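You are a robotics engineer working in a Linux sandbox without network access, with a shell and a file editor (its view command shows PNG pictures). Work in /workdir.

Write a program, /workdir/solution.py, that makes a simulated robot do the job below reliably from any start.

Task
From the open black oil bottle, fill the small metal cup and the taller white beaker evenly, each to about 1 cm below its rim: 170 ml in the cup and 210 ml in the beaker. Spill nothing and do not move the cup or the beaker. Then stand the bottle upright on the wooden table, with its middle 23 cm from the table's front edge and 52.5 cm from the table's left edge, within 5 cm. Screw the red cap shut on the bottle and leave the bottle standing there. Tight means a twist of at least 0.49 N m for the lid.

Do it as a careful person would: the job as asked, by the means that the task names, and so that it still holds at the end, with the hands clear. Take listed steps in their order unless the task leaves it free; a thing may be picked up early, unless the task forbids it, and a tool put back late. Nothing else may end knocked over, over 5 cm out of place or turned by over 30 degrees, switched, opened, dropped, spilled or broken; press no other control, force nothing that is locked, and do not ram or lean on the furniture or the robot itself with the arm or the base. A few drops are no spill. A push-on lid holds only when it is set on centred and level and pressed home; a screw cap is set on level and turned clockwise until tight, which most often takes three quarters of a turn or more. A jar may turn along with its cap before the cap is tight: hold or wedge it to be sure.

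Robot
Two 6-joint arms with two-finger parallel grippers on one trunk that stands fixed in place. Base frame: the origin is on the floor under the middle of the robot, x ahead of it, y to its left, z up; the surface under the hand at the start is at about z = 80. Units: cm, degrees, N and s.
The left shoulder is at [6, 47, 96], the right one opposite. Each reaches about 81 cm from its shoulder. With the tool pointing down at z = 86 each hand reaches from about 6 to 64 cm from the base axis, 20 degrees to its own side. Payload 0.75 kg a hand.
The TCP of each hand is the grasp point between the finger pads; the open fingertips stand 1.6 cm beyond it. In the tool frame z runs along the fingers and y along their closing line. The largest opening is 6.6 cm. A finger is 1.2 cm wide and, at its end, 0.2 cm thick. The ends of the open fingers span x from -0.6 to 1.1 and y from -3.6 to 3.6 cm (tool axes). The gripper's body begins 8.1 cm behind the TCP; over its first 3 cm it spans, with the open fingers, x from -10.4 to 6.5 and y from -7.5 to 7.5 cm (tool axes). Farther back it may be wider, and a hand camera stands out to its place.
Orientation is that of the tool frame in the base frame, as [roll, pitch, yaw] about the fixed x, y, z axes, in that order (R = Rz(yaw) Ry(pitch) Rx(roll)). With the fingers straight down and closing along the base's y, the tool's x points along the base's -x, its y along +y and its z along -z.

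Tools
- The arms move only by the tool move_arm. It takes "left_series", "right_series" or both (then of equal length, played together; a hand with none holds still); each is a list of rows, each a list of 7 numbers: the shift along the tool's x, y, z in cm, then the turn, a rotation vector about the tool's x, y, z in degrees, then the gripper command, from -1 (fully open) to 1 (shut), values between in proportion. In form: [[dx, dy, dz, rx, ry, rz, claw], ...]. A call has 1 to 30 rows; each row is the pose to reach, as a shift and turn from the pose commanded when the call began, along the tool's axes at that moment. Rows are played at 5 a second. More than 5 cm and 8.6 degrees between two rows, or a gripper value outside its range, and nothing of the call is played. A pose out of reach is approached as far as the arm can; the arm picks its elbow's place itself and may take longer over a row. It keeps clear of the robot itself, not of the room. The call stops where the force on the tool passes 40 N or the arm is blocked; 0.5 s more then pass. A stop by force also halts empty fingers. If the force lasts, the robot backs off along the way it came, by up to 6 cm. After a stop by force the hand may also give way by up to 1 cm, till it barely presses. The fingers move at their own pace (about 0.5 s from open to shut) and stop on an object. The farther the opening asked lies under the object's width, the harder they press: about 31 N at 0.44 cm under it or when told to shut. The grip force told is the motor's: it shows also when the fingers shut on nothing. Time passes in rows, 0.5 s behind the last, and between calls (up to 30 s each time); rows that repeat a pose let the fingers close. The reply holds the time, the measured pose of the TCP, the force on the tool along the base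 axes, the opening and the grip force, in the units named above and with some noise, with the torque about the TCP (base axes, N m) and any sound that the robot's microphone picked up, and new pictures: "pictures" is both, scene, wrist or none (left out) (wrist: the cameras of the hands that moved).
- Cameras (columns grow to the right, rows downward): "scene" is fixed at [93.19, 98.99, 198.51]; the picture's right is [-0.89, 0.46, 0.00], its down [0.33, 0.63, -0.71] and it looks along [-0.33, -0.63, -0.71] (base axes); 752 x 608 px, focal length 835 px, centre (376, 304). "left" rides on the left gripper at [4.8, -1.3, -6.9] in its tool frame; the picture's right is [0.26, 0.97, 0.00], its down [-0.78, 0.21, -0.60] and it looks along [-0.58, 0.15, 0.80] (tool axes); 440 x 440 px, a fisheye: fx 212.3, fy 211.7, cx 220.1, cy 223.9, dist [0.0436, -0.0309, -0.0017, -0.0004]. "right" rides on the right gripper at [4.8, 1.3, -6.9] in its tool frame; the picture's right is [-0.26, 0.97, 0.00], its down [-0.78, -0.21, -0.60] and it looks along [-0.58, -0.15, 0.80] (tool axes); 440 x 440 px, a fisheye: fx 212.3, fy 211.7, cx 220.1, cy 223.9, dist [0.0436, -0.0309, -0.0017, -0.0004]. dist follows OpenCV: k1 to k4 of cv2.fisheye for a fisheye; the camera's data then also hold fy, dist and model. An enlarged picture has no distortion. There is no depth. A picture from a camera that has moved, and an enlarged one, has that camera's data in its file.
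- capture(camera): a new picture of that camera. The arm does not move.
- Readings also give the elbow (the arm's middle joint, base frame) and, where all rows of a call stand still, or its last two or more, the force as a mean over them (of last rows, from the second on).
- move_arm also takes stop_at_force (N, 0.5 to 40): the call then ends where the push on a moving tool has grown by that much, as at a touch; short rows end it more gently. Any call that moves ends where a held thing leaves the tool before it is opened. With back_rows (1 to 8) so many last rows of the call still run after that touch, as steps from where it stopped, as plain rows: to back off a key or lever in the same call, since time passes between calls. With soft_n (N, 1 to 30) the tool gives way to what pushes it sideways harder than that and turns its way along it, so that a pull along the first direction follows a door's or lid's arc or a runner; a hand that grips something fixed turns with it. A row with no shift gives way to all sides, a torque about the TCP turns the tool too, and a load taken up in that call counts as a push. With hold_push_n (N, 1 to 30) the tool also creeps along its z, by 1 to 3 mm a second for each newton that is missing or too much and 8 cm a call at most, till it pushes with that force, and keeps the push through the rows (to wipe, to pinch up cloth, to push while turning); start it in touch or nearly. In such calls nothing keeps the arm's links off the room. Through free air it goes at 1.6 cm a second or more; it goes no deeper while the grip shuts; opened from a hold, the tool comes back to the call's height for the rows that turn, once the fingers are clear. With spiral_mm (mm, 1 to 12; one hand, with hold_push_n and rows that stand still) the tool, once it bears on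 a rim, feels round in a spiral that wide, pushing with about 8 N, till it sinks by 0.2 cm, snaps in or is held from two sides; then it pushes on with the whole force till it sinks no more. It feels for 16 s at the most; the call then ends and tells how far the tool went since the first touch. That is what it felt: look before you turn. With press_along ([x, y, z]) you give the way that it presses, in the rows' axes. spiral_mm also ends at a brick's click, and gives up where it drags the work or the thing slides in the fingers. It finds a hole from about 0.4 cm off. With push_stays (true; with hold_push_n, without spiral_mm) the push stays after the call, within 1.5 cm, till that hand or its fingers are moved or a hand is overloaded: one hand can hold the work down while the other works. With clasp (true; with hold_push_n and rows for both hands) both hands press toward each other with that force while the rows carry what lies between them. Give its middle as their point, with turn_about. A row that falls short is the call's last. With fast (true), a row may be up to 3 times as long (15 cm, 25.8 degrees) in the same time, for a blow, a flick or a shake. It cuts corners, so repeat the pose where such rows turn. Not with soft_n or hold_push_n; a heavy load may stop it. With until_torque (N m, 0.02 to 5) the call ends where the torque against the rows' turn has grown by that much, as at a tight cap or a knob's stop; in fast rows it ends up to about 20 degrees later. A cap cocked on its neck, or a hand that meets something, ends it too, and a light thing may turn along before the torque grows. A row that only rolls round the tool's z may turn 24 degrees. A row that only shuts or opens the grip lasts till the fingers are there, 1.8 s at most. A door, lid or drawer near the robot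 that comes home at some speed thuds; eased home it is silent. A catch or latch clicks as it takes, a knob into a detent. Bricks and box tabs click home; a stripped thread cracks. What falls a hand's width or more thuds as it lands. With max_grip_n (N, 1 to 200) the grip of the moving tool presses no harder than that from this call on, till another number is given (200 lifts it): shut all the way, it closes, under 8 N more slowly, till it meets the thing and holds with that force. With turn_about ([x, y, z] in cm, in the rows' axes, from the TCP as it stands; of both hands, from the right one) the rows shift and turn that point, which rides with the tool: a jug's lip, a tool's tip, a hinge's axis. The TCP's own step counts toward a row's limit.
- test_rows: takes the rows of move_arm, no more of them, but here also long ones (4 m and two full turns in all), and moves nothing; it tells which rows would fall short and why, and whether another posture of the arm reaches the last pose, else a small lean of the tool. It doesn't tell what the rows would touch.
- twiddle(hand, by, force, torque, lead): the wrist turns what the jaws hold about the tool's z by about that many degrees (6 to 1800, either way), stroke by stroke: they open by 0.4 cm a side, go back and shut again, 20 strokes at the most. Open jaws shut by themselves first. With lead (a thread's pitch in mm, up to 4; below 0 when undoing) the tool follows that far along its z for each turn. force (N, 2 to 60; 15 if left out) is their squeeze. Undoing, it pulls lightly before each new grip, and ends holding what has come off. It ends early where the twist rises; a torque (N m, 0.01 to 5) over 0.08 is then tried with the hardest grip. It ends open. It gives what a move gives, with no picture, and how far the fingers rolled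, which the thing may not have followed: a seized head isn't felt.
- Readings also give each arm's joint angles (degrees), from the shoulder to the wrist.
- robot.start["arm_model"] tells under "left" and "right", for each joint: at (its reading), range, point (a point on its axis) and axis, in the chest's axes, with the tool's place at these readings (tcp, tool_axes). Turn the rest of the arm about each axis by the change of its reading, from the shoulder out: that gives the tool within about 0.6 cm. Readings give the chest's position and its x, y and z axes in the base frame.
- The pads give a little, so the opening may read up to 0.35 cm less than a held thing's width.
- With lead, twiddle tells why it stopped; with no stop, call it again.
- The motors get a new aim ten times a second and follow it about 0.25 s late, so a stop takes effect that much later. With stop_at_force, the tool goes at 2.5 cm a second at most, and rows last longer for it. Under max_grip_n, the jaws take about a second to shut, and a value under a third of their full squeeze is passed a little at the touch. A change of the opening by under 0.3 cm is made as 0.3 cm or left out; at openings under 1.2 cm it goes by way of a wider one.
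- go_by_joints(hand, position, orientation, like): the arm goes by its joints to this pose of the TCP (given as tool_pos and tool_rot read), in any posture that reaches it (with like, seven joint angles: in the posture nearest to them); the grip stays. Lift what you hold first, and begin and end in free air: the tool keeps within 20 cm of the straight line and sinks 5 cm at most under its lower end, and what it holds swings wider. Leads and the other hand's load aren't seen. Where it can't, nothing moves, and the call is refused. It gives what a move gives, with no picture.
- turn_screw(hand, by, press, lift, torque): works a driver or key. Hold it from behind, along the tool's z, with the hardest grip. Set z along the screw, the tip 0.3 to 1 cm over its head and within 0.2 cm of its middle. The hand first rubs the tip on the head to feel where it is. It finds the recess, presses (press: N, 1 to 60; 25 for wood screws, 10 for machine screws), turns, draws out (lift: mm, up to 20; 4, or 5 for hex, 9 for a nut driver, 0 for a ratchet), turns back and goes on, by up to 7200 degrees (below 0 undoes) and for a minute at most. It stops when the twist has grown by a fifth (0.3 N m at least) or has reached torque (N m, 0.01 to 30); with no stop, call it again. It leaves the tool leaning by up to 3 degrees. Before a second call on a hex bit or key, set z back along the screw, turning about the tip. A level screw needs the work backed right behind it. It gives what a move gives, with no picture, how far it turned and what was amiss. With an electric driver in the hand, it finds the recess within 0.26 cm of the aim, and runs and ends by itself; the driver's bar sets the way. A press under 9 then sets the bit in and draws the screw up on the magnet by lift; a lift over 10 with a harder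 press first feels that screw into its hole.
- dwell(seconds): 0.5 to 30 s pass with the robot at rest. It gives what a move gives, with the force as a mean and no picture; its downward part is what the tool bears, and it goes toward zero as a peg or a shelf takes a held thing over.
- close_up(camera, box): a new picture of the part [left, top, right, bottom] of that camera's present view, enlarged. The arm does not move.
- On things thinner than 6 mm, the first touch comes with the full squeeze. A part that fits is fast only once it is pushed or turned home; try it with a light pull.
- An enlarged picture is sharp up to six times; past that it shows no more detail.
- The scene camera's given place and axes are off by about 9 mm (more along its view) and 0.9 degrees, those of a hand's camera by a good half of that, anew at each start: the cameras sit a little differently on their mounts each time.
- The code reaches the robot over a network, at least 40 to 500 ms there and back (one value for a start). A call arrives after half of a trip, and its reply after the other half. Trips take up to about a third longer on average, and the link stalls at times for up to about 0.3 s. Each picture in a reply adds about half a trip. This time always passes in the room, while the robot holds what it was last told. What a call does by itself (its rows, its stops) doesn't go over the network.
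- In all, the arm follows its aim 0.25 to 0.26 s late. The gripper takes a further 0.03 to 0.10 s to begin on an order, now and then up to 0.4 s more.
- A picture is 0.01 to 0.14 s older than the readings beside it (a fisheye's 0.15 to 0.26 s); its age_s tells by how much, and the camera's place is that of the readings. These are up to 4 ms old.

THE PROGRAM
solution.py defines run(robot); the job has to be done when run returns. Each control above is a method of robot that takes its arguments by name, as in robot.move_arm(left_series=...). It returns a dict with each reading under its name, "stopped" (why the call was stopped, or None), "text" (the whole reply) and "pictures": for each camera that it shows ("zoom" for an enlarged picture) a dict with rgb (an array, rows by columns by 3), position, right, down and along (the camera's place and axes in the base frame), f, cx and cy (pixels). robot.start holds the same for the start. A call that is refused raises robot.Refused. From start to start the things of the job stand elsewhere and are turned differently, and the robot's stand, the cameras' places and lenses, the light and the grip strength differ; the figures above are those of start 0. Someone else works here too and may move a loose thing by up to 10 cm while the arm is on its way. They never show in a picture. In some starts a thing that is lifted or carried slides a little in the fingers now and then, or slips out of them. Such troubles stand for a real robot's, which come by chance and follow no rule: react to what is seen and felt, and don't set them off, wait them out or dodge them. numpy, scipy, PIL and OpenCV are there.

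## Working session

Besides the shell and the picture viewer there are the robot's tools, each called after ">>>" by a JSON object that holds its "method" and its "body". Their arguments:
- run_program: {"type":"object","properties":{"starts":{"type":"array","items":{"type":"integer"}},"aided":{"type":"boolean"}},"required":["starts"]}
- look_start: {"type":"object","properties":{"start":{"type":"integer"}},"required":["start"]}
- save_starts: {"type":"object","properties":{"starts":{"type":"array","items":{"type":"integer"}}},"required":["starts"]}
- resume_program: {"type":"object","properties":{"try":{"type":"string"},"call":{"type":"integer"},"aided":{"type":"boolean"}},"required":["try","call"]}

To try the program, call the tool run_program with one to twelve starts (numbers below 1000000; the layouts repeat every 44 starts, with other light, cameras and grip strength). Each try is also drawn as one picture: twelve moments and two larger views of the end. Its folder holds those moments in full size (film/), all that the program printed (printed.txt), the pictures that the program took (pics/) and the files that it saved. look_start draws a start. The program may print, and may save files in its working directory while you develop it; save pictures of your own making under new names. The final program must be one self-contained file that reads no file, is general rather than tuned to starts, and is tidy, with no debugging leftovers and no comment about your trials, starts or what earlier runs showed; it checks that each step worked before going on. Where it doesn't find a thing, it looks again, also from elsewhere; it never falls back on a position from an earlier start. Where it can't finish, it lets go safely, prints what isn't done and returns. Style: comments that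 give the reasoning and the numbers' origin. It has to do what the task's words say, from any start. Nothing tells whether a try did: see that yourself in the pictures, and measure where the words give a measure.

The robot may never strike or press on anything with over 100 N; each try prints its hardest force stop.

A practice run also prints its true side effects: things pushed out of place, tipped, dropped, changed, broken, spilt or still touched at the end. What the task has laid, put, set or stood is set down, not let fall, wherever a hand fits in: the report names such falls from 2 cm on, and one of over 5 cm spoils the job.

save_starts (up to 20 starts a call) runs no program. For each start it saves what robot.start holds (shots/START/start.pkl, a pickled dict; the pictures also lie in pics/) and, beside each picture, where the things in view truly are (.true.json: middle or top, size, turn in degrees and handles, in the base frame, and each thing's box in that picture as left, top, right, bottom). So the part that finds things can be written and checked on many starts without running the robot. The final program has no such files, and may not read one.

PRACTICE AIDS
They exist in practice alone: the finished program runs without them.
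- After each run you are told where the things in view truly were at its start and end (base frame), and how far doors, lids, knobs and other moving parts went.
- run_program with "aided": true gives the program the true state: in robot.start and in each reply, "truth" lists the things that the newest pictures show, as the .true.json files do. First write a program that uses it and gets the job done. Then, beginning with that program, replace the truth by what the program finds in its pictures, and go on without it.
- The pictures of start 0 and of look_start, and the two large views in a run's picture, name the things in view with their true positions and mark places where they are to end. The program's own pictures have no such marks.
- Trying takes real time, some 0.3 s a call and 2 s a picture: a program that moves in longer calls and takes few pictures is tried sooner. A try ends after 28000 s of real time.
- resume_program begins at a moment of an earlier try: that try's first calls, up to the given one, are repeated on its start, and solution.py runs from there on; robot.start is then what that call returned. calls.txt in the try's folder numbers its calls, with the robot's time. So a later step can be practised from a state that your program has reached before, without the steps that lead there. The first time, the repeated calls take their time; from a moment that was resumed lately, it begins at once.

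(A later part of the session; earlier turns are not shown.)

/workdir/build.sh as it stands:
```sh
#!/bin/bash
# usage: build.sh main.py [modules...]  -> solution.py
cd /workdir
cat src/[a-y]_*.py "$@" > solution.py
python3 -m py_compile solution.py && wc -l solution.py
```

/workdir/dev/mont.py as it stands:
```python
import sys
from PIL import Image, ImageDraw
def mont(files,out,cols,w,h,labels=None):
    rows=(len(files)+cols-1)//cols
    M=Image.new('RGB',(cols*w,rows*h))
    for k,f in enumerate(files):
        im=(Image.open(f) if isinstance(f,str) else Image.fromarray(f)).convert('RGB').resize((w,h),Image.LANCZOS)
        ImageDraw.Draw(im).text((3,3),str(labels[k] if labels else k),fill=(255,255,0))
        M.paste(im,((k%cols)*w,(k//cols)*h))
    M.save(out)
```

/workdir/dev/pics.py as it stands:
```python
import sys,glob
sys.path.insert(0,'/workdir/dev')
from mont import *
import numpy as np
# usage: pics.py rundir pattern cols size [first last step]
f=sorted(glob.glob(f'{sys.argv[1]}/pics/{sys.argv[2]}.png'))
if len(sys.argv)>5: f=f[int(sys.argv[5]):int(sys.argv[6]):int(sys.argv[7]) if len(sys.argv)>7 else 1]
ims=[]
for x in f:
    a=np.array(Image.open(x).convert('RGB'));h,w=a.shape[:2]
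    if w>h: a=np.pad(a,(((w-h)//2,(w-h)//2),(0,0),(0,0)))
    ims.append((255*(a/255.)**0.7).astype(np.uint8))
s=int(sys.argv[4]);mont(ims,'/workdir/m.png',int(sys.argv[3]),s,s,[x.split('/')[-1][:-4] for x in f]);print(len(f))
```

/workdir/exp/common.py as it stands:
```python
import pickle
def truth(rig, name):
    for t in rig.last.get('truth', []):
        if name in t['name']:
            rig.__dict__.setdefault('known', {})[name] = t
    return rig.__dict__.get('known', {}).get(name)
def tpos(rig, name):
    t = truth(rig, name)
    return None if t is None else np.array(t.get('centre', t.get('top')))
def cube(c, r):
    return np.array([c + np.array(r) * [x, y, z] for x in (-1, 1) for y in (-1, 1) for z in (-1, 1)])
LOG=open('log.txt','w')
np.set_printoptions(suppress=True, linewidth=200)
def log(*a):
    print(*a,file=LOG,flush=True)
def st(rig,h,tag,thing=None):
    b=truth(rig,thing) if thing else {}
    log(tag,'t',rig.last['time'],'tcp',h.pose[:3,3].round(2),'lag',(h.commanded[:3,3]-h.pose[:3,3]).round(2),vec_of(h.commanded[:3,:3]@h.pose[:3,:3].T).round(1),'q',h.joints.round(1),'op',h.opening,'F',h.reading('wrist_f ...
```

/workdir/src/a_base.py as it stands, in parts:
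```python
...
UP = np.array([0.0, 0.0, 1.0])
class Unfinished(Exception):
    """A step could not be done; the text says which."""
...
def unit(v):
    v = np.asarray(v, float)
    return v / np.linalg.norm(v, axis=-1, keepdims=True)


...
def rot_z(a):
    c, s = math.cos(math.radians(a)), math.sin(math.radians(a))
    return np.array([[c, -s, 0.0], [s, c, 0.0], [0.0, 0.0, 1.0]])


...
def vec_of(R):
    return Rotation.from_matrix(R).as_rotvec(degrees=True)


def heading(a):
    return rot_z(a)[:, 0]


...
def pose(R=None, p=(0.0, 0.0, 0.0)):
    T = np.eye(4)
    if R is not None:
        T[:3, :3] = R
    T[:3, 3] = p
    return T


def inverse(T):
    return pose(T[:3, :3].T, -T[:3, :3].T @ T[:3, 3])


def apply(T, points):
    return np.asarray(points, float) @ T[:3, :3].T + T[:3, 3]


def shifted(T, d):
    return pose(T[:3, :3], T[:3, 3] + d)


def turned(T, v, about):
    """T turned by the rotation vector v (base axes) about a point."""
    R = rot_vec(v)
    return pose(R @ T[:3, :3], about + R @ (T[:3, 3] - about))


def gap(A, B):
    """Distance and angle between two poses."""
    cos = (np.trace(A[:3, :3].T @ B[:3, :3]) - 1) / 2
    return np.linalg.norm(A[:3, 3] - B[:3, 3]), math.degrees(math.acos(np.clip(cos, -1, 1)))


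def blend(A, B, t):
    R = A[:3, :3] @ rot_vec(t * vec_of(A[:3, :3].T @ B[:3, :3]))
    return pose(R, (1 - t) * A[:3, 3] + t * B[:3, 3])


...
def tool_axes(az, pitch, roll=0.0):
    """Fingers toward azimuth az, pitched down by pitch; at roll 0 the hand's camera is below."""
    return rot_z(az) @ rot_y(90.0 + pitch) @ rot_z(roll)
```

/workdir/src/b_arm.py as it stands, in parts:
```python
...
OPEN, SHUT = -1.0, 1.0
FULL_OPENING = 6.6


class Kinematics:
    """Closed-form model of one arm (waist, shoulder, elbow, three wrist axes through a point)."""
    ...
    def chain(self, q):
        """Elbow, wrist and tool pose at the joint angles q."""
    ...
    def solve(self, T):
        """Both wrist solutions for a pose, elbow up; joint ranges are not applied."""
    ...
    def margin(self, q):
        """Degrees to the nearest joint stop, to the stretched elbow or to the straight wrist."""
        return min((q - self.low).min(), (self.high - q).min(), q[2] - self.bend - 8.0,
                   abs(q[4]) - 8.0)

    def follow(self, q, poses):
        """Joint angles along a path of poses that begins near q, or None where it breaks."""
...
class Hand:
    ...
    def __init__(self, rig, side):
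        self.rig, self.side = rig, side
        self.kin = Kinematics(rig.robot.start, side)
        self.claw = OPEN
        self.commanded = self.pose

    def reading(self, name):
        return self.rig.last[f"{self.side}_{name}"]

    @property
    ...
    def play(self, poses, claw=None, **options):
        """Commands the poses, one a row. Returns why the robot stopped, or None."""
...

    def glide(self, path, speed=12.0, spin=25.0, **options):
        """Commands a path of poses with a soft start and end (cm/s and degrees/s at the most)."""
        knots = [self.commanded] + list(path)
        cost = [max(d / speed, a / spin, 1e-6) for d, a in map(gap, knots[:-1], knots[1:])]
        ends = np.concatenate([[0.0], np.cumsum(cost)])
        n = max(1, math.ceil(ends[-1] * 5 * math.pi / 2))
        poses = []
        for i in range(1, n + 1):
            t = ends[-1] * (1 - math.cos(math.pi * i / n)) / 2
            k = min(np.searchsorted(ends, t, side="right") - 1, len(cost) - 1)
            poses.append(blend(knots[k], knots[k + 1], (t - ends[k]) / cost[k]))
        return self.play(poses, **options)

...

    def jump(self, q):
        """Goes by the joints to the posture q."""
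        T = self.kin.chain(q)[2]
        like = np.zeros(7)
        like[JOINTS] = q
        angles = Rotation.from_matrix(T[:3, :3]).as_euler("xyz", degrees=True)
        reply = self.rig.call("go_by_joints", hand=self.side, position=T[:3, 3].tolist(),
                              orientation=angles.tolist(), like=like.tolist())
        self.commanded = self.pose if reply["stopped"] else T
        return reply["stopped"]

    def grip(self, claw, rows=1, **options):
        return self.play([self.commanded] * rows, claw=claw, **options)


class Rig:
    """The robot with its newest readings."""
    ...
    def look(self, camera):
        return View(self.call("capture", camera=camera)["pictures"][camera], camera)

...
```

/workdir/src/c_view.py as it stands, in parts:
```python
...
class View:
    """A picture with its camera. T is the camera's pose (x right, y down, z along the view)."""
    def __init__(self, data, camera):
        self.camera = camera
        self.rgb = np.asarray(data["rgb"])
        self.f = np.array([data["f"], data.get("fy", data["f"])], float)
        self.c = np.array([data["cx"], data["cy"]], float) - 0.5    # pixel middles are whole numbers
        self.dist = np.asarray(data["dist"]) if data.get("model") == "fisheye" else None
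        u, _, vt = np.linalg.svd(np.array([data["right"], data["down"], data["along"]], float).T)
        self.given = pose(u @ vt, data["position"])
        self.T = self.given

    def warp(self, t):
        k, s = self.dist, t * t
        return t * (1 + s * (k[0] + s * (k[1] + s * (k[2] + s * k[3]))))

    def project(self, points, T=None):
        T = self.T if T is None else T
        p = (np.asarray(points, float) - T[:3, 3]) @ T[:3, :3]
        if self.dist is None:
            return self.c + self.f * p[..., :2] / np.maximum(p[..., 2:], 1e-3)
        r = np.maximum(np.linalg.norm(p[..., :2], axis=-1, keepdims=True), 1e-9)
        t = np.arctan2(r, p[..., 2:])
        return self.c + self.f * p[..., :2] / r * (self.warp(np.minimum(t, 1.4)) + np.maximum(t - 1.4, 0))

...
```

```bash
cd /workdir && cat > src/d_shape.py <<'E'
# ---------------------------------------------------------------------------------------------
# Shapes, and how their outlines are found in a picture
# ---------------------------------------------------------------------------------------------

GREY = np.array([[1, 1, 1]]) / 3.0
COLOUR = np.array([[1 / 3, 1 / 3, 1 / 3], [0.9, 0.0, -0.9]])
REDNESS = np.array([[-0.55, 1.0, -0.15]])       # grows from the red cap to anything else


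def box_ring(z, a, b, r, n=10):
    """Rectangle of half sides a and b with corners of radius r, at height z."""
    t = np.linspace(0.0, np.pi / 2, n)
    quarter = np.stack([a - r + r * np.cos(t), b - r + r * np.sin(t), np.full(n, z)], 1)
    return np.concatenate([quarter, quarter[::-1] * [-1, 1, 1], quarter * [-1, -1, 1],
                           quarter[::-1] * [1, -1, 1]])


def circle(z, r, n=72):
    t = np.linspace(0.0, 2 * np.pi, n, endpoint=False)
    return np.stack([r * np.cos(t), r * np.sin(t), np.full(n, z)], 1)


class Shape:
    """A solid through level rings, origin under its middle. channels are the colour mixes in
    which its edge shows; with one mix only, that must grow from the inside to the outside."""

    def __init__(self, rings, channels, rim=None):
        self.rings, self.channels, self.rim = rings, channels, rim
        self.points = np.concatenate(rings)
        self.low, self.high = self.points.min(0), self.points.max(0)
        self.middle = (self.low + self.high) / 2
        self.height = self.high[2]
        self.size = np.linalg.norm(self.high - self.low)

    def outline(self, eye, count=150):
        """Points of the outline as seen from eye (own frame) and the outward direction at each."""
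        ahead = unit(self.middle - eye)
        side = unit(np.cross(ahead, [0.02, 0.01, 1.0]))
        axes = np.array([side, np.cross(ahead, side), ahead]).T

        def flat(p):
            q = (p - eye) @ axes
            return q[:, :2] / np.maximum(q[:, 2:], 0.3)

        every = flat(self.points)
        corner, scale = every.min(0), 380.0 / np.ptp(every, axis=0).max()
        mask = np.zeros((400, 400), np.uint8)
        points, outward, probes = [], [], []
        spacing = cv2.arcLength(cv2.convexHull(every.astype(np.float32)), True) / count
        for lower, upper in zip(self.rings, self.rings[1:]):
            p = np.concatenate([lower, upper])
            p = p[cv2.convexHull(flat(p).astype(np.float32), returnPoints=False)[:, 0]]
            uv = flat(p)
            cv2.fillConvexPoly(mask, np.int32(((uv - corner) * scale + 10) * 16), 1, shift=4)
            along = np.roll(p, -1, 0) - p
            length = np.linalg.norm(np.roll(uv, -1, 0) - uv, axis=1)
            ends = np.cumsum(length)
            s = np.arange(spacing / 2, ends[-1], spacing)
            k = np.searchsorted(ends, s)
            on = p[k] + along[k] * (1 - (ends[k] - s) / length[k])[:, None]
            out = unit(np.cross(along[k], on - eye))
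            out *= np.sign(((on - p.mean(0)) * out).sum(1))[:, None]
            probe = flat(on) * scale + 2.2 * unit(flat(on + 0.01 * out) - flat(on))
            points.append(on), outward.append(out), probes.append(probe - corner * scale + 10)
        points, outward = np.concatenate(points), np.concatenate(outward)
        u, v = np.clip(np.rint(np.concatenate(probes)).astype(int), 0, 399).T
        free = mask[v, u] == 0
        points, outward = points[free], outward[free]
        if self.rim and eye[2] > self.height + 0.2 * np.linalg.norm(eye[:2]):
            # The near half of a rim lies inside the outline but shows as well.
            ring = circle(self.height, self.rim, count // 2)
            ring = ring[unit(ring[:, :2]) @ unit(eye[:2]) > 0.25]
            out = unit(np.cross(np.cross(UP, ring), ring - eye))
            out *= np.sign((out[:, :2] * ring[:, :2]).sum(1))[:, None]
            points, outward = np.concatenate([points, ring]), np.concatenate([outward, out])
        return points, outward


def sample(image, uv):
    uv = uv.astype(np.float32)
    flat = uv.reshape(-1, uv.shape[-2], 2)
    out = cv2.remap(image, flat[..., 0], flat[..., 1], cv2.INTER_LINEAR, borderMode=cv2.BORDER_REPLICATE)
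    return out.reshape(uv.shape[:-1] + image.shape[2:])


def edge_profiles(view, uv, normal, reach, channels, blur=1.0):
    """Edge strength at whole pixel steps from -reach to reach along each normal."""
    pad = int(3 * blur) + 1
    steps = np.arange(-reach - pad, reach + pad + 1.0)
    across = np.stack([-normal[:, 1], normal[:, 0]], 1)
    grid = uv[:, None] + steps[None, :, None] * normal[:, None]
    strip = sum(sample(view.pixels, grid + k * blur * across[:, None]) for k in (-2, -1, 0, 1, 2)) / 5
    slope = ndimage.gaussian_filter1d(strip @ channels.T, blur, axis=1, order=1)[:, pad:-pad]
    strength = np.maximum(slope[..., 0], 0) if len(channels) == 1 else np.linalg.norm(slope, axis=2)
    return strength * blur * view.usable(grid[:, pad:-pad])


def find_edges(view, shape, T, reach, count=150):
    """For a shape at pose T: outline points (own frame), the edge found near each in the picture,
    the outline's normal there, and the share of the visible outline that had an edge."""
    points, outward = shape.outline(apply(inverse(T), view.T[:3, 3]), count)
    uv = view.project(apply(T, points))
    normal = unit(view.project(apply(T, points + 0.01 * outward)) - uv)
    seen = view.usable(uv)
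    if seen.sum() < 8:
        return points[:0], uv[:0], normal[:0], 0.0
    points, uv, normal = points[seen], uv[seen], normal[seen]
    reach = int(math.ceil(reach)) + 1
    strength = edge_profiles(view, uv, normal, reach, shape.channels)
    # Of the local peaks take the strongest, with a leaning toward the expected place.
    inner = strength[:, 1:-1]
    peak = (inner >= strength[:, :-2]) & (inner > strength[:, 2:]) & (inner > view.grain)
    offsets = np.arange(-reach + 1.0, reach)
    k = np.argmax(peak * np.sqrt(inner) * np.exp(-0.7 * (offsets / reach) ** 2), 1)
    rows = np.arange(len(k))
    a, b, c = (strength[rows, k + i] for i in range(3))
    found = peak[rows, k]
    shift = offsets[k] + 0.5 * (a - c) / np.minimum(a - 2 * b + c, -1e-6)
    return points[found], (uv + shift[:, None] * normal)[found], normal[found], found.mean()


E
python3 - <<'E'
s=open('/workdir/src/c_view.py').read()
s=s.replace("""        self.T = self.given
""","""        self.T = self.given
        self.pixels = self.rgb.astype(np.float32)
        self.hidden = np.zeros(self.rgb.shape[:2], np.uint8)
        # The weakest edge that counts: a few times what the picture's grain alone gives.
        slope = ndimage.gaussian_filter(self.pixels.mean(2), 1.2, order=(0, 1))
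        self.grain = max(1.0, 4.0 * float(np.percentile(np.abs(slope), 40)))

    def usable(self, uv):
        \"\"\"Whether these pixels lie in the picture and nothing known hides them.\"\"\"
        h, w = self.hidden.shape
        u, v = np.rint(uv[..., 0]).astype(int), np.rint(uv[..., 1]).astype(int)
        inside = (u >= 3) & (u < w - 3) & (v >= 3) & (v < h - 3)
        return inside & (self.hidden[np.clip(v, 0, h - 1), np.clip(u, 0, w - 1)] == 0)
""")
open('/workdir/src/c_view.py','w').write(s)
E
cat > dev/lib.py <<'E'
import glob,pickle,json,sys,time
exec(''.join(open(f).read() for f in sorted(glob.glob('/workdir/src/[a-y]_*.py'))))
from PIL import Image
sys.path.insert(0,'/workdir/dev')
from mont import mont
np.set_printoptions(suppress=True,precision=2,linewidth=200)
def load_view(path,camera=None):
    d=json.load(open(path[:-4]+'.json'));d['rgb']=np.array(Image.open(path).convert('RGB'))
    return View(d,camera or path[:-4].split('_')[-1])
def tpose(t):
    c=t['centre'];return pose(rot_z(t['yaw']),[c[0],c[1],80.0])
def bright(v,g=0.7): return np.ascontiguousarray((255*(v.rgb/255.)**g).astype(np.uint8))
def draw(im,v,shape,T,col=(0,255,0),r=1):
    p,_=shape.outline(apply(inverse(T),v.T[:3,3]),150)
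    for u in v.project(apply(T,p)): cv2.circle(im,tuple(np.int32(u*16)),r*16,col,-1,cv2.LINE_AA,4)
    return im
E
cat > dev/fitshape.py <<'E'
exec(open('/workdir/dev/lib.py').read())
which=sys.argv[1]
ZS=[0,0.25,0.8,8,15.0,16,17,18,19,19.8,20.4,20.9,22.3]
def bottle(p):
    n=len(ZS)-2
    a,b,r=p[:n],p[n:2*n],p[2*n:3*n]
    rings=[box_ring(z,a[i],b[i],min(r[i],b[i],a[i])) for i,z in enumerate(ZS[:n])]
    return Shape(rings+[circle(ZS[-2],p[-1],40),circle(ZS[-1],p[-1],40)],GREY)
P={'bottle':(bottle,np.array([5.4,5.7,5.85,5.85,5.85,5.8,5.5,4.6,3.6,2.8,2.1, 2.5,2.8,2.9,2.9,2.9,2.9,2.8,2.5,2.2,2.0,1.9, 1.3,1.4,1.5,1.5,1.5,1.5,1.5,1.5,1.5,1.5,1.7,1.75])),
 'cup':(lambda p:Shape([circle(0,p[0]),circle(0.3,p[1]),circle(7.5,p[2])],COLOUR,rim=p[2]),np.array([2.8,2.9,3.2])),
 'beaker':(lambda p:Shape([circle(0,p[0]),circle(0.3,p[1]),circle(9.0,p[2])],COLOUR,rim=p[2]),np.array([2.9,3.0,3.3])),
 'lid':(lambda p:Shape([circle(0,p[0]),circle(1.8,p[1]),circle(2.2,p[2])],REDNESS),np.array([2.0,2.0,1.8]))}
make,p0=P[which]
items=[]
for f in sorted(glob.glob('/workdir/runs/005_*/zooms.pkl')):
    Z=pickle.load(open(f,'rb'))
    if which not in Z: continue
    v=View(Z[which],'scene');t=[t for t in Z['truth'] if which in t['name']][0];T=tpose(t);sh=make(p0)
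    # coarse shift search
    pts,out=sh.outline(apply(inverse(T),v.T[:3,3]));uv=v.project(apply(T,pts));nr=unit(v.project(apply(T,pts+.01*out))-uv)
    ch=v.pixels@sh.channels.T.astype(np.float32)
    gx=ndimage.gaussian_filter(ch,(2.5,2.5,0),order=(0,1,0));gy=ndimage.gaussian_filter(ch,(2.5,2.5,0),order=(1,0,0))
    S=np.stack(np.meshgrid(np.arange(-150,151,3),np.arange(-150,151,3)),-1).reshape(-1,1,2)
    g=sample(gx,uv+S).reshape(len(S),len(uv),-1)*nr[:,0:1]+sample(gy,uv+S).reshape(len(S),len(uv),-1)*nr[:,1:2]
    g=np.maximum(g[...,0],0) if g.shape[2]==1 else np.linalg.norm(g,axis=2)
    s=S[np.argmax(np.minimum(g,4).mean(1)),0]
    d=np.linalg.norm(T[:3,3]-v.T[:3,3]);T=shifted(T,v.T[:3,:2]@(s/v.f*d))
    items.append([v,T,T.copy()])
p=p0.copy()
for it,reach in enumerate([12,12,8,8,6,5,4,4,3,3]):
    sh=make(p);N=len(p)+6*len(items);H=np.zeros((N,N));g=np.zeros(N);rs=[]
    shs=[make(p+0.02*np.eye(len(p))[k]) for k in range(len(p))]
    for i,(v,T,T0) in enumerate(items):
        pts,e,nr,_=find_edges(v,sh,T,reach,300)
        sc=v.f[0]/np.linalg.norm(T[:3,3]-v.T[:3,3])
        res=lambda T,pts:((v.project(apply(T,pts))-e)*nr).sum(1)/sc
        r=res(T,pts);J=np.zeros((len(r),N));c=apply(T,sh.middle)
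        for k in range(3):
            J[:,len(p)+6*i+k]=(res(shifted(T,.01*np.eye(3)[k]),pts)-r)/.01
            J[:,len(p)+6*i+3+k]=(res(turned(T,.01*np.eye(3)[k],c),pts)-r)/.01
        from scipy.spatial import cKDTree
        # shape derivative: interpolate vertex motion
        zs=np.array([x[0,2] for x in sh.rings]);k0=np.clip(np.searchsorted(zs,pts[:,2])-1,0,len(zs)-2);fr=(pts[:,2]-zs[k0])/(zs[k0+1]-zs[k0])
        R=np.array(sh.rings);mid=R[k0]*(1-fr)[:,None,None]+R[k0+1]*fr[:,None,None];j=np.argmin(np.linalg.norm(mid-pts[:,None],axis=2),1)
        for k,s2 in enumerate(shs):
            D=np.array(s2.rings)-R;J[:,k]=(res(T,pts+D[k0,j]*(1-fr)[:,None]+D[k0+1,j]*fr[:,None])-r)/.02
        w=1/(1+(r/(reach/sc/3))**2)/0.05**2
        H+=J.T@(J*w[:,None]);g+=J.T@(w*r);rs.append(np.median(np.abs(r)))
        o=len(p)+6*i;dv=np.r_[T[:3,3]-T0[:3,3],vec_of(T[:3,:3]@T0[:3,:3].T)];W=1/np.array([1,1,1,.7,.7,.8])**2*4
        H[o:o+6,o:o+6]+=np.diag(W);g[o:o+6]+=W*dv
    H[:len(p),:len(p)]+=np.eye(len(p))*(1/.2**2+100);g[:len(p)]+=(p-p0)/.2**2
    dx=-np.linalg.solve(H,g);p+=dx[:len(p)]
    for i,itx in enumerate(items):
        d=dx[len(p)+6*i:][:6];itx[1]=shifted(turned(itx[1],d[3:],apply(itx[1],sh.middle)),d[:3])
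print(np.round(rs,3));print(p)
for v,T,T0 in items: print(((T[:3,3]-T0[:3,3])@v.T[:3,2]).round(1),vec_of(T[:3,:3]@T0[:3,:3].T).round(1),end=';')
sh=make(p);ims=[draw(bright(v),v,sh,T)[:,120:-120] for v,T,_ in items]
mont(ims[:8],'/workdir/m.png',4,460,546)
pickle.dump(p,open(f'/workdir/dev/{which}.pkl','wb'))
E
for w in cup beaker lid bottle; do python3 dev/fitshape.py $w; echo; done
```

```text
[0.01 0.01 0.01 0.01 0.01 0.01 0.01 0.02 0.01 0.01 0.02 0.02]
[2.74 2.84 3.19]
1.2 [-0.1  0.1 -0.1];-1.1 [ 0.2  0.2 -0. ];-0.3 [-0.3  0.9  0. ];0.0 [0.  0.4 0. ];-1.5 [ 0.4 -0.3  0. ];0.6 [ 1.  -0.5  0. ];0.9 [-0.6 -0.4  0. ];-0.7 [0.1 0.1 0. ];0.8 [-0.1 -0.2 -0. ];-1.9 [-0.6  0.  -0. ];1.5 [ 0.2  0.3 -0. ];-0.7 [-0.5  0.1 -0. ];
[0.02 0.01 0.01 0.01 0.02 0.02 0.02 0.01 0.01 0.01 0.01 0.02]
[2.76 2.98 3.34]
0.1 [ 1.2 -1.2 -0. ];-0.0 [-1.8 -1.2  0. ];-2.2 [-1.3  0.2 -0. ];-2.1 [0.4 0.3 0. ];-2.7 [ 1.5 -0.5 -0.1];-0.3 [ 2.1 -1.  -0. ];0.7 [-2.  -1.1 -0. ];-2.1 [-0.5  0.5  0.1];-0.9 [ 0.5 -1.  -0. ];-2.1 [-2.2  0.3  0.1];-0.7 [ 0.8 -0.4 -0. ];-1.1 [ 1.4 -1.1 -0.1];
[0.01 0.01 0.01 0.01 0.01 0.01 0.01 0.01 0.01 0.01 0.01]
[1.97 1.95 1.81]
-0.3 [-0.4 -0.1 -0. ];-0.6 [-0.4  0.2  0. ];0.2 [0. 0. 0.];-1.1 [-0.  -0.1  0. ];0.9 [ 0.2 -0.2 -0. ];1.0 [-0.4 -0.3 -0. ];-0.2 [-0.1  0.1 -0. ];1.6 [ 0.  -0.3 -0. ];-1.5 [-0.2 -0.1 -0. ];1.7 [ 0.1 -0.2  0. ];0.0 [-0.1 -0.3  0. ];
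[0.05 0.03 0.04 0.03 0.03 0.04 0.03 0.02 0.03 0.03 0.03 0.03]
[5.23 5.5  5.57 5.75 5.79 5.84 5.47 4.55 3.54 2.71 2.07 2.16 2.66 2.74 2.79 2.81 2.81 2.64 2.02 2.16 2.22 2.   1.39 2.03 1.48 1.67 1.85 2.04 1.88 1.23 1.73 1.95 1.85 1.67]
0.1 [-0.7 -0.7  2.1];1.8 [0.4 0.1 0.3];0.3 [ 1.6  1.3 -0. ];-2.2 [ 0.6 -0.3  0.8];-1.0 [ 0.2 -0.4  0.5];-2.1 [ 0.6 -0.9  2.5];0.0 [0.8 0.1 1.2];-0.6 [-0.6  0.6 -0.7];1.7 [-1.5 -0.3  0.8];1.1 [ 0.7 -0.4  0.5];0.2 [-0.5  0.5  0.1];-0.6 [-0.1 -1.1 -0.2];
```

View /workdir/m.png

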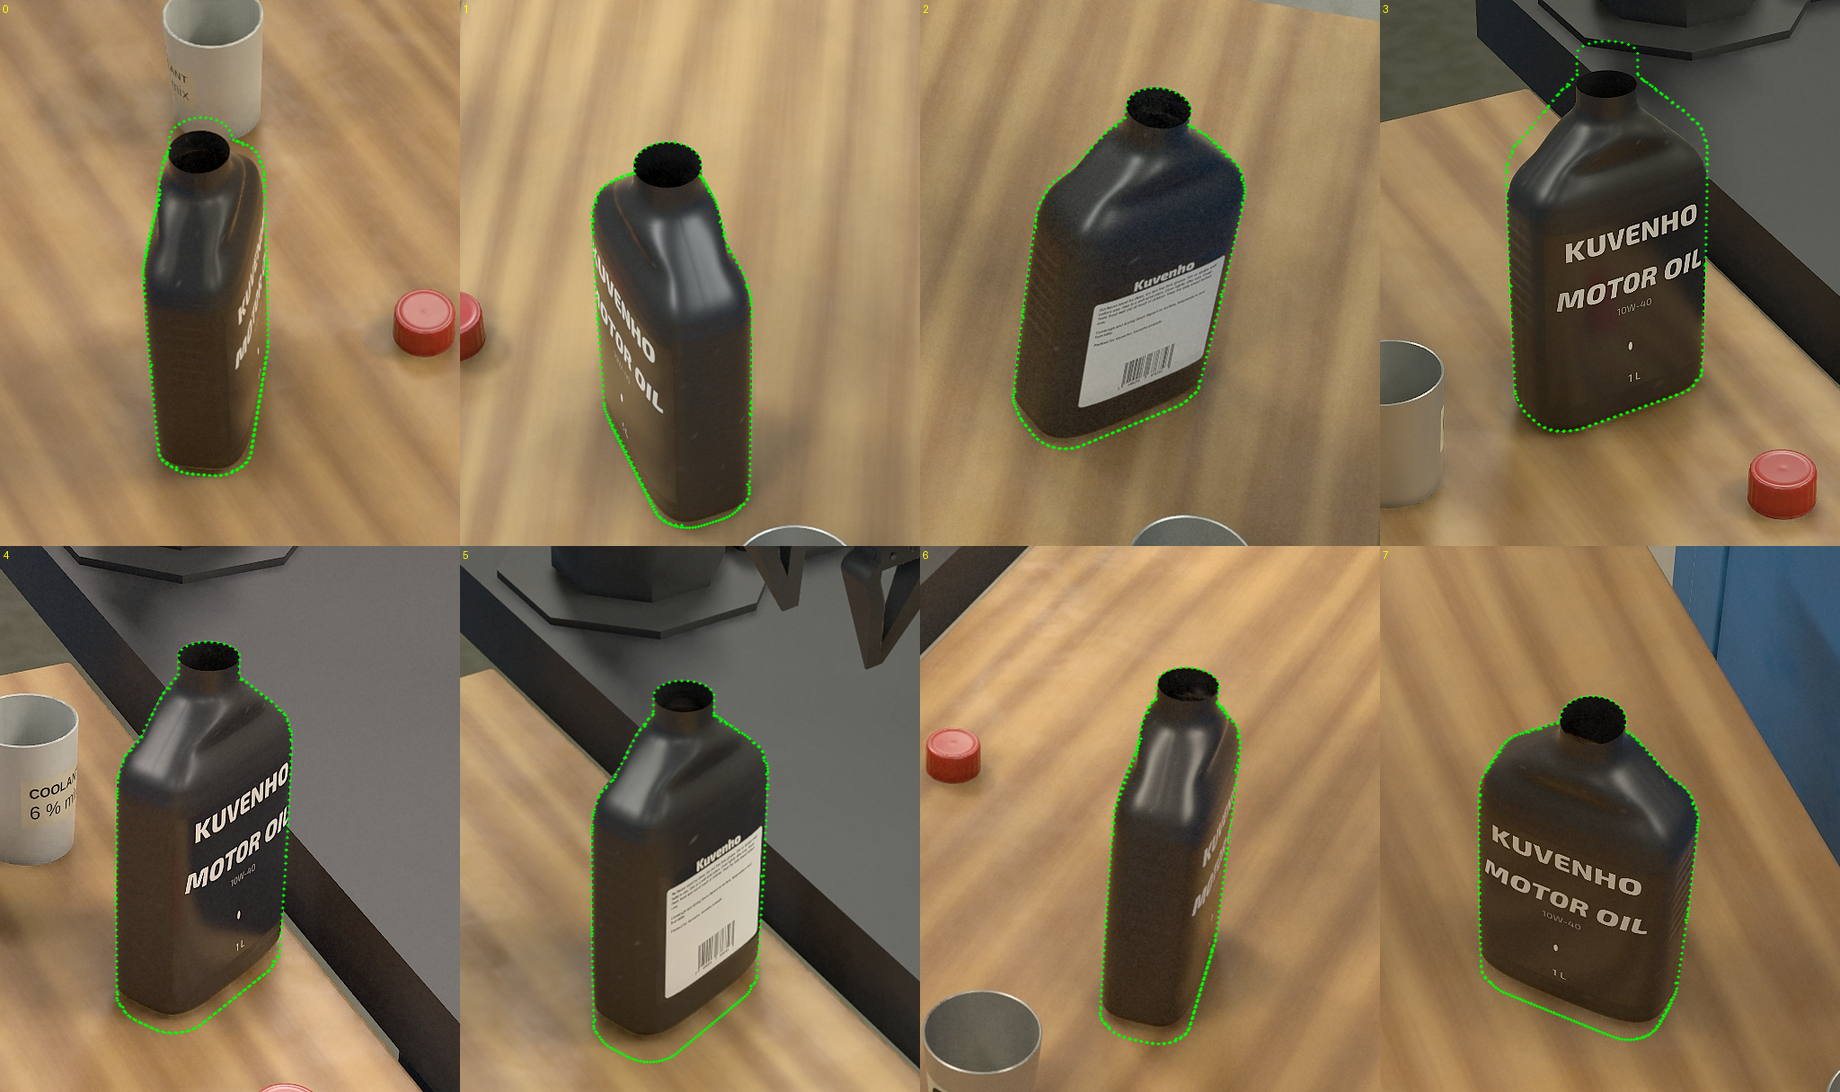

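```bash
cd /workdir && python3 - <<'E'
s=open('dev/fitshape.py').read()
a=s.index("ZS=[");b=s.index("make,p0=P")
s=s[:a]+'''ZS=[0,0.3,1.0,8,14.0,15.0,16,17,18,18.7,19.2]
def bottle(p):
    n=len(ZS)
    a,b,r=p[:n],p[n:2*n],p[2*n:3*n]
    rings=[box_ring(z,a[i],b[i],min(r[i],b[i],a[i])) for i,z in enumerate(ZS)]
    return Shape(rings+[circle(19.6,p[-2],40),circle(p[-1],p[-2],40)],GREY)
P={'bottle':(bottle,np.array([5.2,5.6,5.8,5.85,5.85,5.8,5.4,4.5,3.4,2.6,1.95, 2.3,2.7,2.85,2.9,2.9,2.9,2.65,2.2,2.1,2.0,1.8, 1.3,1.5,1.6,1.6,1.6,1.6,1.6,1.5,1.5,1.5,1.7, 1.68,20.7])),
 'cup':(lambda p:Shape([circle(0,p[0]),circle(0.3,p[1]),circle(p[3],p[2])],COLOUR,rim=p[2]),np.array([2.8,2.9,3.2,7.5])),
 'beaker':(lambda p:Shape([circle(0,p[0]),circle(0.3,p[1]),circle(p[3],p[2])],COLOUR),np.array([2.9,3.0,3.3,9.0])),
 'lid':(lambda p:Shape([circle(0,p[0]),circle(1.8,p[1]),circle(p[3],p[2])],REDNESS),np.array([2.0,2.0,1.8,2.2]))}
'''+s[b:]
s=s.replace("g[:len(p)]+=(p-p0)/.2**2","g[:len(p)]+=(p-p0)/.2**2")
s=s.replace("mont(ims[:8],'/workdir/m.png',4,460,546)","mont(ims[:8],'/workdir/m.png',4,360,427)")
open('dev/fitshape.py','w').write(s)
E
for w in cup beaker lid bottle; do python3 dev/fitshape.py $w; echo; done
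```

```text
[0.01 0.01 0.01 0.02 0.01 0.02 0.01 0.01 0.02 0.02 0.02 0.01]
[2.61 2.82 3.19 7.63]
1.2 [-0.   0.1 -0.1];-1.1 [ 0.1  0.2 -0. ];-0.2 [-0.4  0.9  0. ];0.2 [0.  0.4 0. ];-1.2 [ 0.4 -0.3 -0. ];0.7 [ 1.  -0.5  0. ];0.9 [-0.7 -0.4  0. ];-0.5 [0.2 0.1 0. ];0.8 [-0.1 -0.1 -0. ];-1.9 [-0.6  0.  -0. ];1.5 [ 0.3  0.3 -0. ];-0.6 [-0.4  0.1 -0. ];
[0.01 0.01 0.01 0.01 0.01 0.01 0.01 0.01 0.01 0.01 0.01 0.01]
[2.63 2.99 3.38 9.18]
1.0 [-0.3 -0.6  0.1];-0.2 [0.6 0.  0. ];-1.2 [-0.1  0.7 -0. ];-0.8 [-0.2  0.4  0.1];-1.3 [ 0.  -0.2 -0. ];1.1 [-0.2 -0.3 -0. ];1.4 [0.5 0.1 0. ];0.1 [ 0.7 -0.  -0. ];0.4 [-0.4 -0.7  0. ];-1.5 [ 0.6 -0.2  0.2];0.6 [-0.2 -0.   0. ];0.2 [-1.  -0.6  0. ];
[0.01 0.   0.01 0.01 0.   0.   0.01 0.01 0.01 0.01 0.  ]
[1.97 1.94 1.88 2.09]
-0.5 [-0.2  0.  -0. ];-0.9 [-0.1  0.3 -0. ];-0.1 [-0.5  0.3  0. ];-1.4 [-0.4  0.1  0. ];0.7 [-0. -0. -0.];0.7 [ 0.  -0.1 -0. ];-0.1 [-0.1  0.1 -0. ];1.4 [-0.3 -0.2 -0. ];-1.8 [ 0.2 -0.1 -0. ];1.6 [-0.1 -0.   0. ];0.1 [-0.2 -0.4 -0. ];
[0.03 0.03 0.02 0.02 0.02 0.03 0.03 0.02 0.02 0.02 0.02 0.02]
[ 5.17  5.55  6.    5.8   5.95  5.85  5.41  4.39  3.35  2.62  2.11  2.13  2.7   2.83  2.63  2.74  2.7   2.62  1.9   2.16  2.23  2.05  1.36  2.06  2.24  1.39  1.95  1.88  2.    1.18  1.67  1.93  1.9
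  1.68 21.16]
2.2 [-0.2 -0.5  0.5];-0.8 [-0.4  0.1  0.1];-0.7 [0.6 1.1 0.9];0.7 [-0.3  0.5 -0.6];-0.9 [-0.3 -0.2  0.1];0.9 [-0.2 -0.4  0. ];0.9 [-0.1 -0.3 -0.6];0.1 [-0.2  0.5 -0.7];1.4 [-1.  -0.4  0.9];-1.6 [-0.1 -0.   0.4];2.0 [-0.6  0.1  0.4];0.4 [-0.7 -0.7 -0.1];
```

View /workdir/m.png

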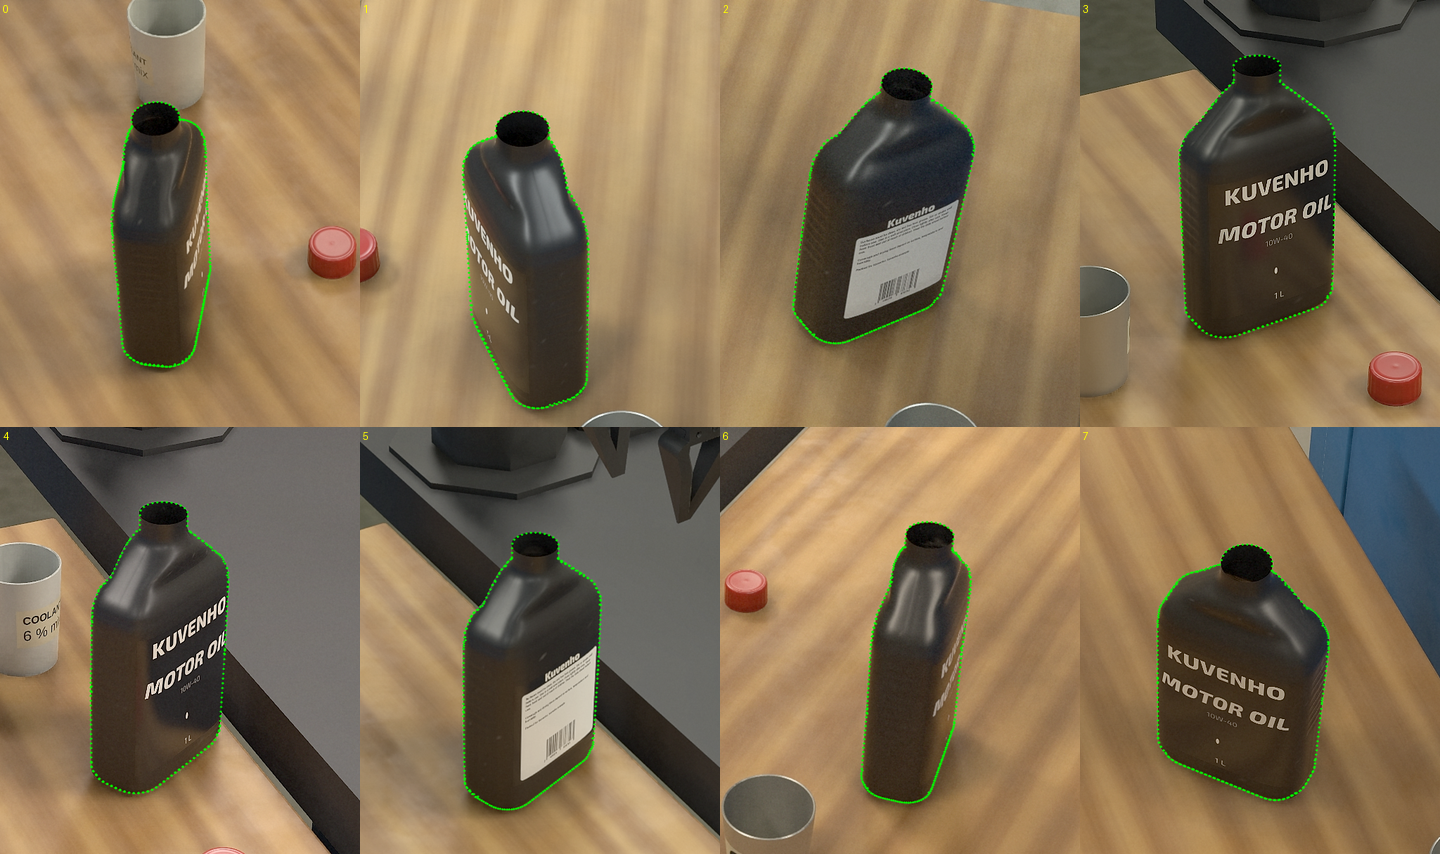

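```bash
cd /workdir && python3 - <<'E'
s=open('src/b_arm.py').read()
a=s.index("    def glide(self, path");b=s.index("    def jump(self, q)")
s=s[:a]+'''    def sag(self, q):
        """How far the joints' commands must lie beyond q for gravity. The factors (degrees per
        cm of lever) come from comparing commands with readings in free air, with and without load."""
        elbow, wrist, T = self.kin.chain(q)
        out = heading(self.kin.sign * q[0])
        upper, fore = (elbow - self.kin.shoulder) @ out, (wrist - elbow) @ out
        hand = (T[:3, 3] - wrist) @ out
        sag = np.zeros(6)
        sag[1] = -0.1 - 0.035 * upper - 0.021 * fore - 0.008 * hand
        sag[2] = -0.013 * fore - 0.005 * hand
        sag[1] -= self.load * 0.017 * (upper + fore + hand)
        sag[2] -= self.load * 0.008 * (fore + hand)
        return sag + self.bias

    def move(self, path, speed=12.0, spin=25.0, rest=True, learn=True, **options):
        """Moves so that the readings follow a path of poses, with a soft start and end (at most
        speed cm/s and spin degrees/s). Each joint's command leads by its friction band in the way
        it goes, and with rest returns to the band's middle, where the joint doesn't creep."""
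        knots = [self.pose] + list(path)
        cost = [max(d / speed, a / spin, 1e-6) for d, a in map(gap, knots[:-1], knots[1:])]
        ends = np.concatenate([[0.0], np.cumsum(cost)])
        n = max(1, math.ceil(ends[-1] * 5 * math.pi / 2))
        poses = []
        for i in range(1, n + 1):
            t = ends[-1] * (1 - math.cos(math.pi * i / n)) / 2
            k = min(np.searchsorted(ends, t, side="right") - 1, len(cost) - 1)
            poses.append(blend(knots[k], knots[k + 1], (t - ends[k]) / cost[k]))
        joints = self.kin.follow(self.joints, [knots[0]] + poses)
        if joints is None:
            raise Unfinished(f"the {self.side} arm has no way to where it should go")
        slack, commands = np.zeros(6), []
        for before, q in zip(joints, joints[1:]):
            slack = np.clip(slack + (q - before) / 0.08, -1.0, 1.0)
            commands.append(q + self.sag(q) + slack * FRICTION)
        if rest:
            commands += [commands[-1]] * 2 + [joints[-1] + self.sag(joints[-1])]
        stopped = self.play([self.kin.chain(q)[2] for q in commands], **options)
        if learn and not stopped:
            moved = np.abs(slack) > 0.9
            self.bias = np.clip(self.bias + 0.5 * moved * (joints[-1] - self.joints), -1.5, 1.5)
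        return stopped

    def settle(self, T, within=0.15, tries=3, **options):
        """Corrects until the reading is at T."""
        for _ in range(tries):
            d, a = gap(self.pose, T)
            if d < within and a < 5 * within:
                break
            stopped = self.move([T], speed=4.0, spin=12.0, **options)
            if stopped:
                return stopped
        return None

'''+s[b:]
s=s.replace("""        self.commanded = self.pose

    def reading""","""        self.commanded = self.pose
        self.bias = np.zeros(6)         # what the model of sag leaves over, learnt while moving
        self.load = 0.0                 # kg in the fingers

    def reading""")
s=s.replace("FULL_OPENING = 6.6\n","""FULL_OPENING = 6.6
# Half width of each joint's friction band: a joint stays put until its command is this far off.
FRICTION = np.array([0.16, 0.94, 0.42, 0.15, 0.25, 0.17])
""")
open('src/b_arm.py','w').write(s)
E
cat > exp/e5.py <<'E'
def run(robot):
    rig = Rig(robot); rng=np.random.default_rng(2); data=[]
    tr=robot.start['truth']
    b=truth(rig,'bottle'); c=np.array(b['centre'])
    cups=[tpos(rig,'cup'),tpos(rig,'beaker')]
    for h in (rig.right,rig.left):
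        home=h.joints
        n=0
        for k in range(3000):
            az=rng.uniform(-180,180); pit=rng.uniform(5,85); roll=rng.choice([0,180])+rng.uniform(-40,40)
            R=tool_axes(az,pit,roll)
            sg=1 if h is rig.right else -1
            along=R@np.array([-0.58,-0.15*sg,0.8])
            mid=(c+cups[0]+cups[1])/3+rng.normal(0,3,3)
            p=mid-along*rng.uniform(25,40)+R@np.array([-4.8,0,6.9])
            T=pose(R,p)
            low=min(apply(T,[[x,y,z] for x in(-10.5,6.5) for y in(-7.5,7.5) for z in(-8,-12)]+[[0,0,2]])[:,2])
            if low<106 or p[0]>66 or p[0]<22 or abs(p[1])>45 or p[1]*sg>8: continue
            sols=[q for q in h.kin.solve(T) if h.kin.margin(q)>6]
            if not sols: continue
            q=min(sols,key=lambda q:np.abs(q-h.joints).sum())
            if h.kin.chain(q)[1][0]>68: continue
            if n==0 and h is rig.right:
                rig.left.jump(np.array([0,-20,90,0,100,0.]))
            try: s=h.jump(q)
            except robot.Refused as e: log('refused',str(e)[:100]); continue
            h.move([T]); st(rig,h,'at'); log('   err',np.round(gap(h.pose,T),2),h.bias.round(2))
            rig.look(h.side); data.append((h.side,h.joints,h.pose,rig.last['pictures'][h.side],h.opening))
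            n+=1
            if n==9: break
        h.jump(np.array([40,0,80,0,125,40.])*1.0)
        for cl in (-1,0,1):
            h.grip(cl,rows=3); v=rig.look(h.side); data.append((h.side,h.joints,h.pose,rig.last['pictures'][h.side],h.opening))
        h.grip(-1)
        h.jump(np.array([0,-20,90,0,100,0.]))
    pickle.dump((tr,data),open('views.pkl','wb'))
E
./build.sh exp/common.py exp/e5.py
```

```text
555 solution.py
```

>>> {"method": "run_program", "body": {"starts": [23,15,41], "aided": true}}

```text
start 23: the program ran to its end; ended at 110 s after 73 calls; force stops 0; side effects: none; picture: runs/009_start23/film.png
truly, at the start (base frame, cm): motor oil bottle middle [33.0, -5.4, 91.1], turned -175.0 degrees; oil cup middle [48.1, -3.3, 83.8], turned 98.0 degrees; coolant beaker middle [53.8, -18.7, 84.5], turned -96.0 degrees; long wooden table top [50.0, 7.5, 80.0], turned 90.0 degrees; lid middle [29.0, 8.7, 81.1], turned 90.0 degrees
truly, at the end (base frame, cm): motor oil bottle middle [33.0, -5.4, 91.1], turned -175.0 degrees; oil cup middle [48.1, -3.3, 83.8], turned 98.0 degrees; coolant beaker middle [53.8, -18.7, 84.5], turned -96.0 degrees; long wooden table top [50.0, 7.5, 80.0], turned 90.0 degrees

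start 15: the program ran to its end; ended at 96 s after 73 calls; force stops 0; side effects: none; picture: runs/009_start15/film.png
truly, at the start (base frame, cm): motor oil bottle middle [49.1, 5.2, 91.1], turned -71.0 degrees; oil cup middle [51.4, -16.9, 83.8], turned -114.0 degrees; coolant beaker middle [38.9, -5.2, 84.5], turned -104.0 degrees; long wooden table top [50.0, 12.5, 80.0], turned 90.0 degrees; lid middle [29.0, 15.2, 81.1], turned 90.0 degrees
truly, at the end (base frame, cm): motor oil bottle middle [49.1, 5.2, 91.1], turned -71.0 degrees; oil cup middle [51.4, -16.9, 83.8], turned -114.0 degrees; coolant beaker middle [38.9, -5.2, 84.5], turned -104.0 degrees; long wooden table top [50.0, 12.5, 80.0], turned 90.0 degrees

start 41: the program ran to its end; ended at 122 s after 73 calls; force stops 0; side effects: none; picture: runs/009_start41/film.png
truly, at the start (base frame, cm): motor oil bottle middle [46.8, 1.6, 91.1], turned 119.0 degrees; oil cup middle [62.8, -11.1, 83.8], turned 117.0 degrees; coolant beaker middle [33.5, -7.9, 84.5], turned 91.0 degrees; long wooden table top [50.0, 7.5, 80.0], turned 90.0 degrees; lid middle [29.0, 10.3, 81.1], turned 90.0 degrees
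truly, at the end (base frame, cm): motor oil bottle middle [46.8, 1.6, 91.1], turned 119.0 degrees; oil cup middle [62.8, -11.1, 83.8], turned 117.0 degrees; coolant beaker middle [33.5, -7.9, 84.5], turned 91.0 degrees; long wooden table top [50.0, 7.5, 80.0], turned 90.0 degrees
```

```bash
cd /workdir && grep -v '^at' runs/009_start23/log.txt | tr -s ' ' | head -20; python3 dev/pics.py runs/009_start23 '*' 6 260 3 27
```

```text
 err [0.47 0.46] [ 0.04 -0.12 -0.21 -0.02 0.12 0. ]
 err [0.12 0.14] [ 0.05 -0.24 -0.04 0. 0.14 0.03]
 err [0.13 0.19] [ 0.05 -0.13 -0.08 -0.03 0.12 0.03]
 err [0.22 0.34] [ 0.02 -0.27 -0. -0.03 0.07 -0.06]
 err [0.11 0.11] [ 0.04 -0.02 -0.44 0. 0.25 -0.02]
 err [0.3 0.74] [ 0.03 0.09 -0.32 0.08 0.15 0.08]
 err [0.23 0.33] [ 0.04 -0.1 0.1 -0.04 -0.05 0.13]
 err [0.55 0.7 ] [-0.02 -0.14 -0.33 0.06 0.14 0.01]
 err [0.17 0.24] [-0.08 -0.02 -0.33 0.33 0.16 -0.25]
 err [0.59 0.6 ] [-0.05 -0.17 0.78 0.04 -0.32 0.2 ]
 err [0.66 0.79] [ 0.04 -0.21 0.39 -0.12 -0.22 0.11]
 err [0.15 0.12] [ 0.08 -0.1 0.16 -0.11 -0.22 0.18]
 err [0.22 0.49] [ 0.09 -0.13 0.12 0.04 -0.1 0.03]
 err [0.2 0.3] [ 0.05 -0.24 0.17 0.06 -0.18 0.08]
 err [0.11 0.14] [ 0.07 -0.19 0.23 0.11 -0.3 0.07]
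 err [0.18 0.45] [ 0.08 -0.19 0.28 0.1 -0.16 0.02]
 err [0.2 0.22] [ 0.08 -0.07 0.13 0.13 -0.14 -0.12]
 err [0.19 0.2 ] [ 0.03 -0.18 0.39 -0.07 -0.14 0.11]
24
```

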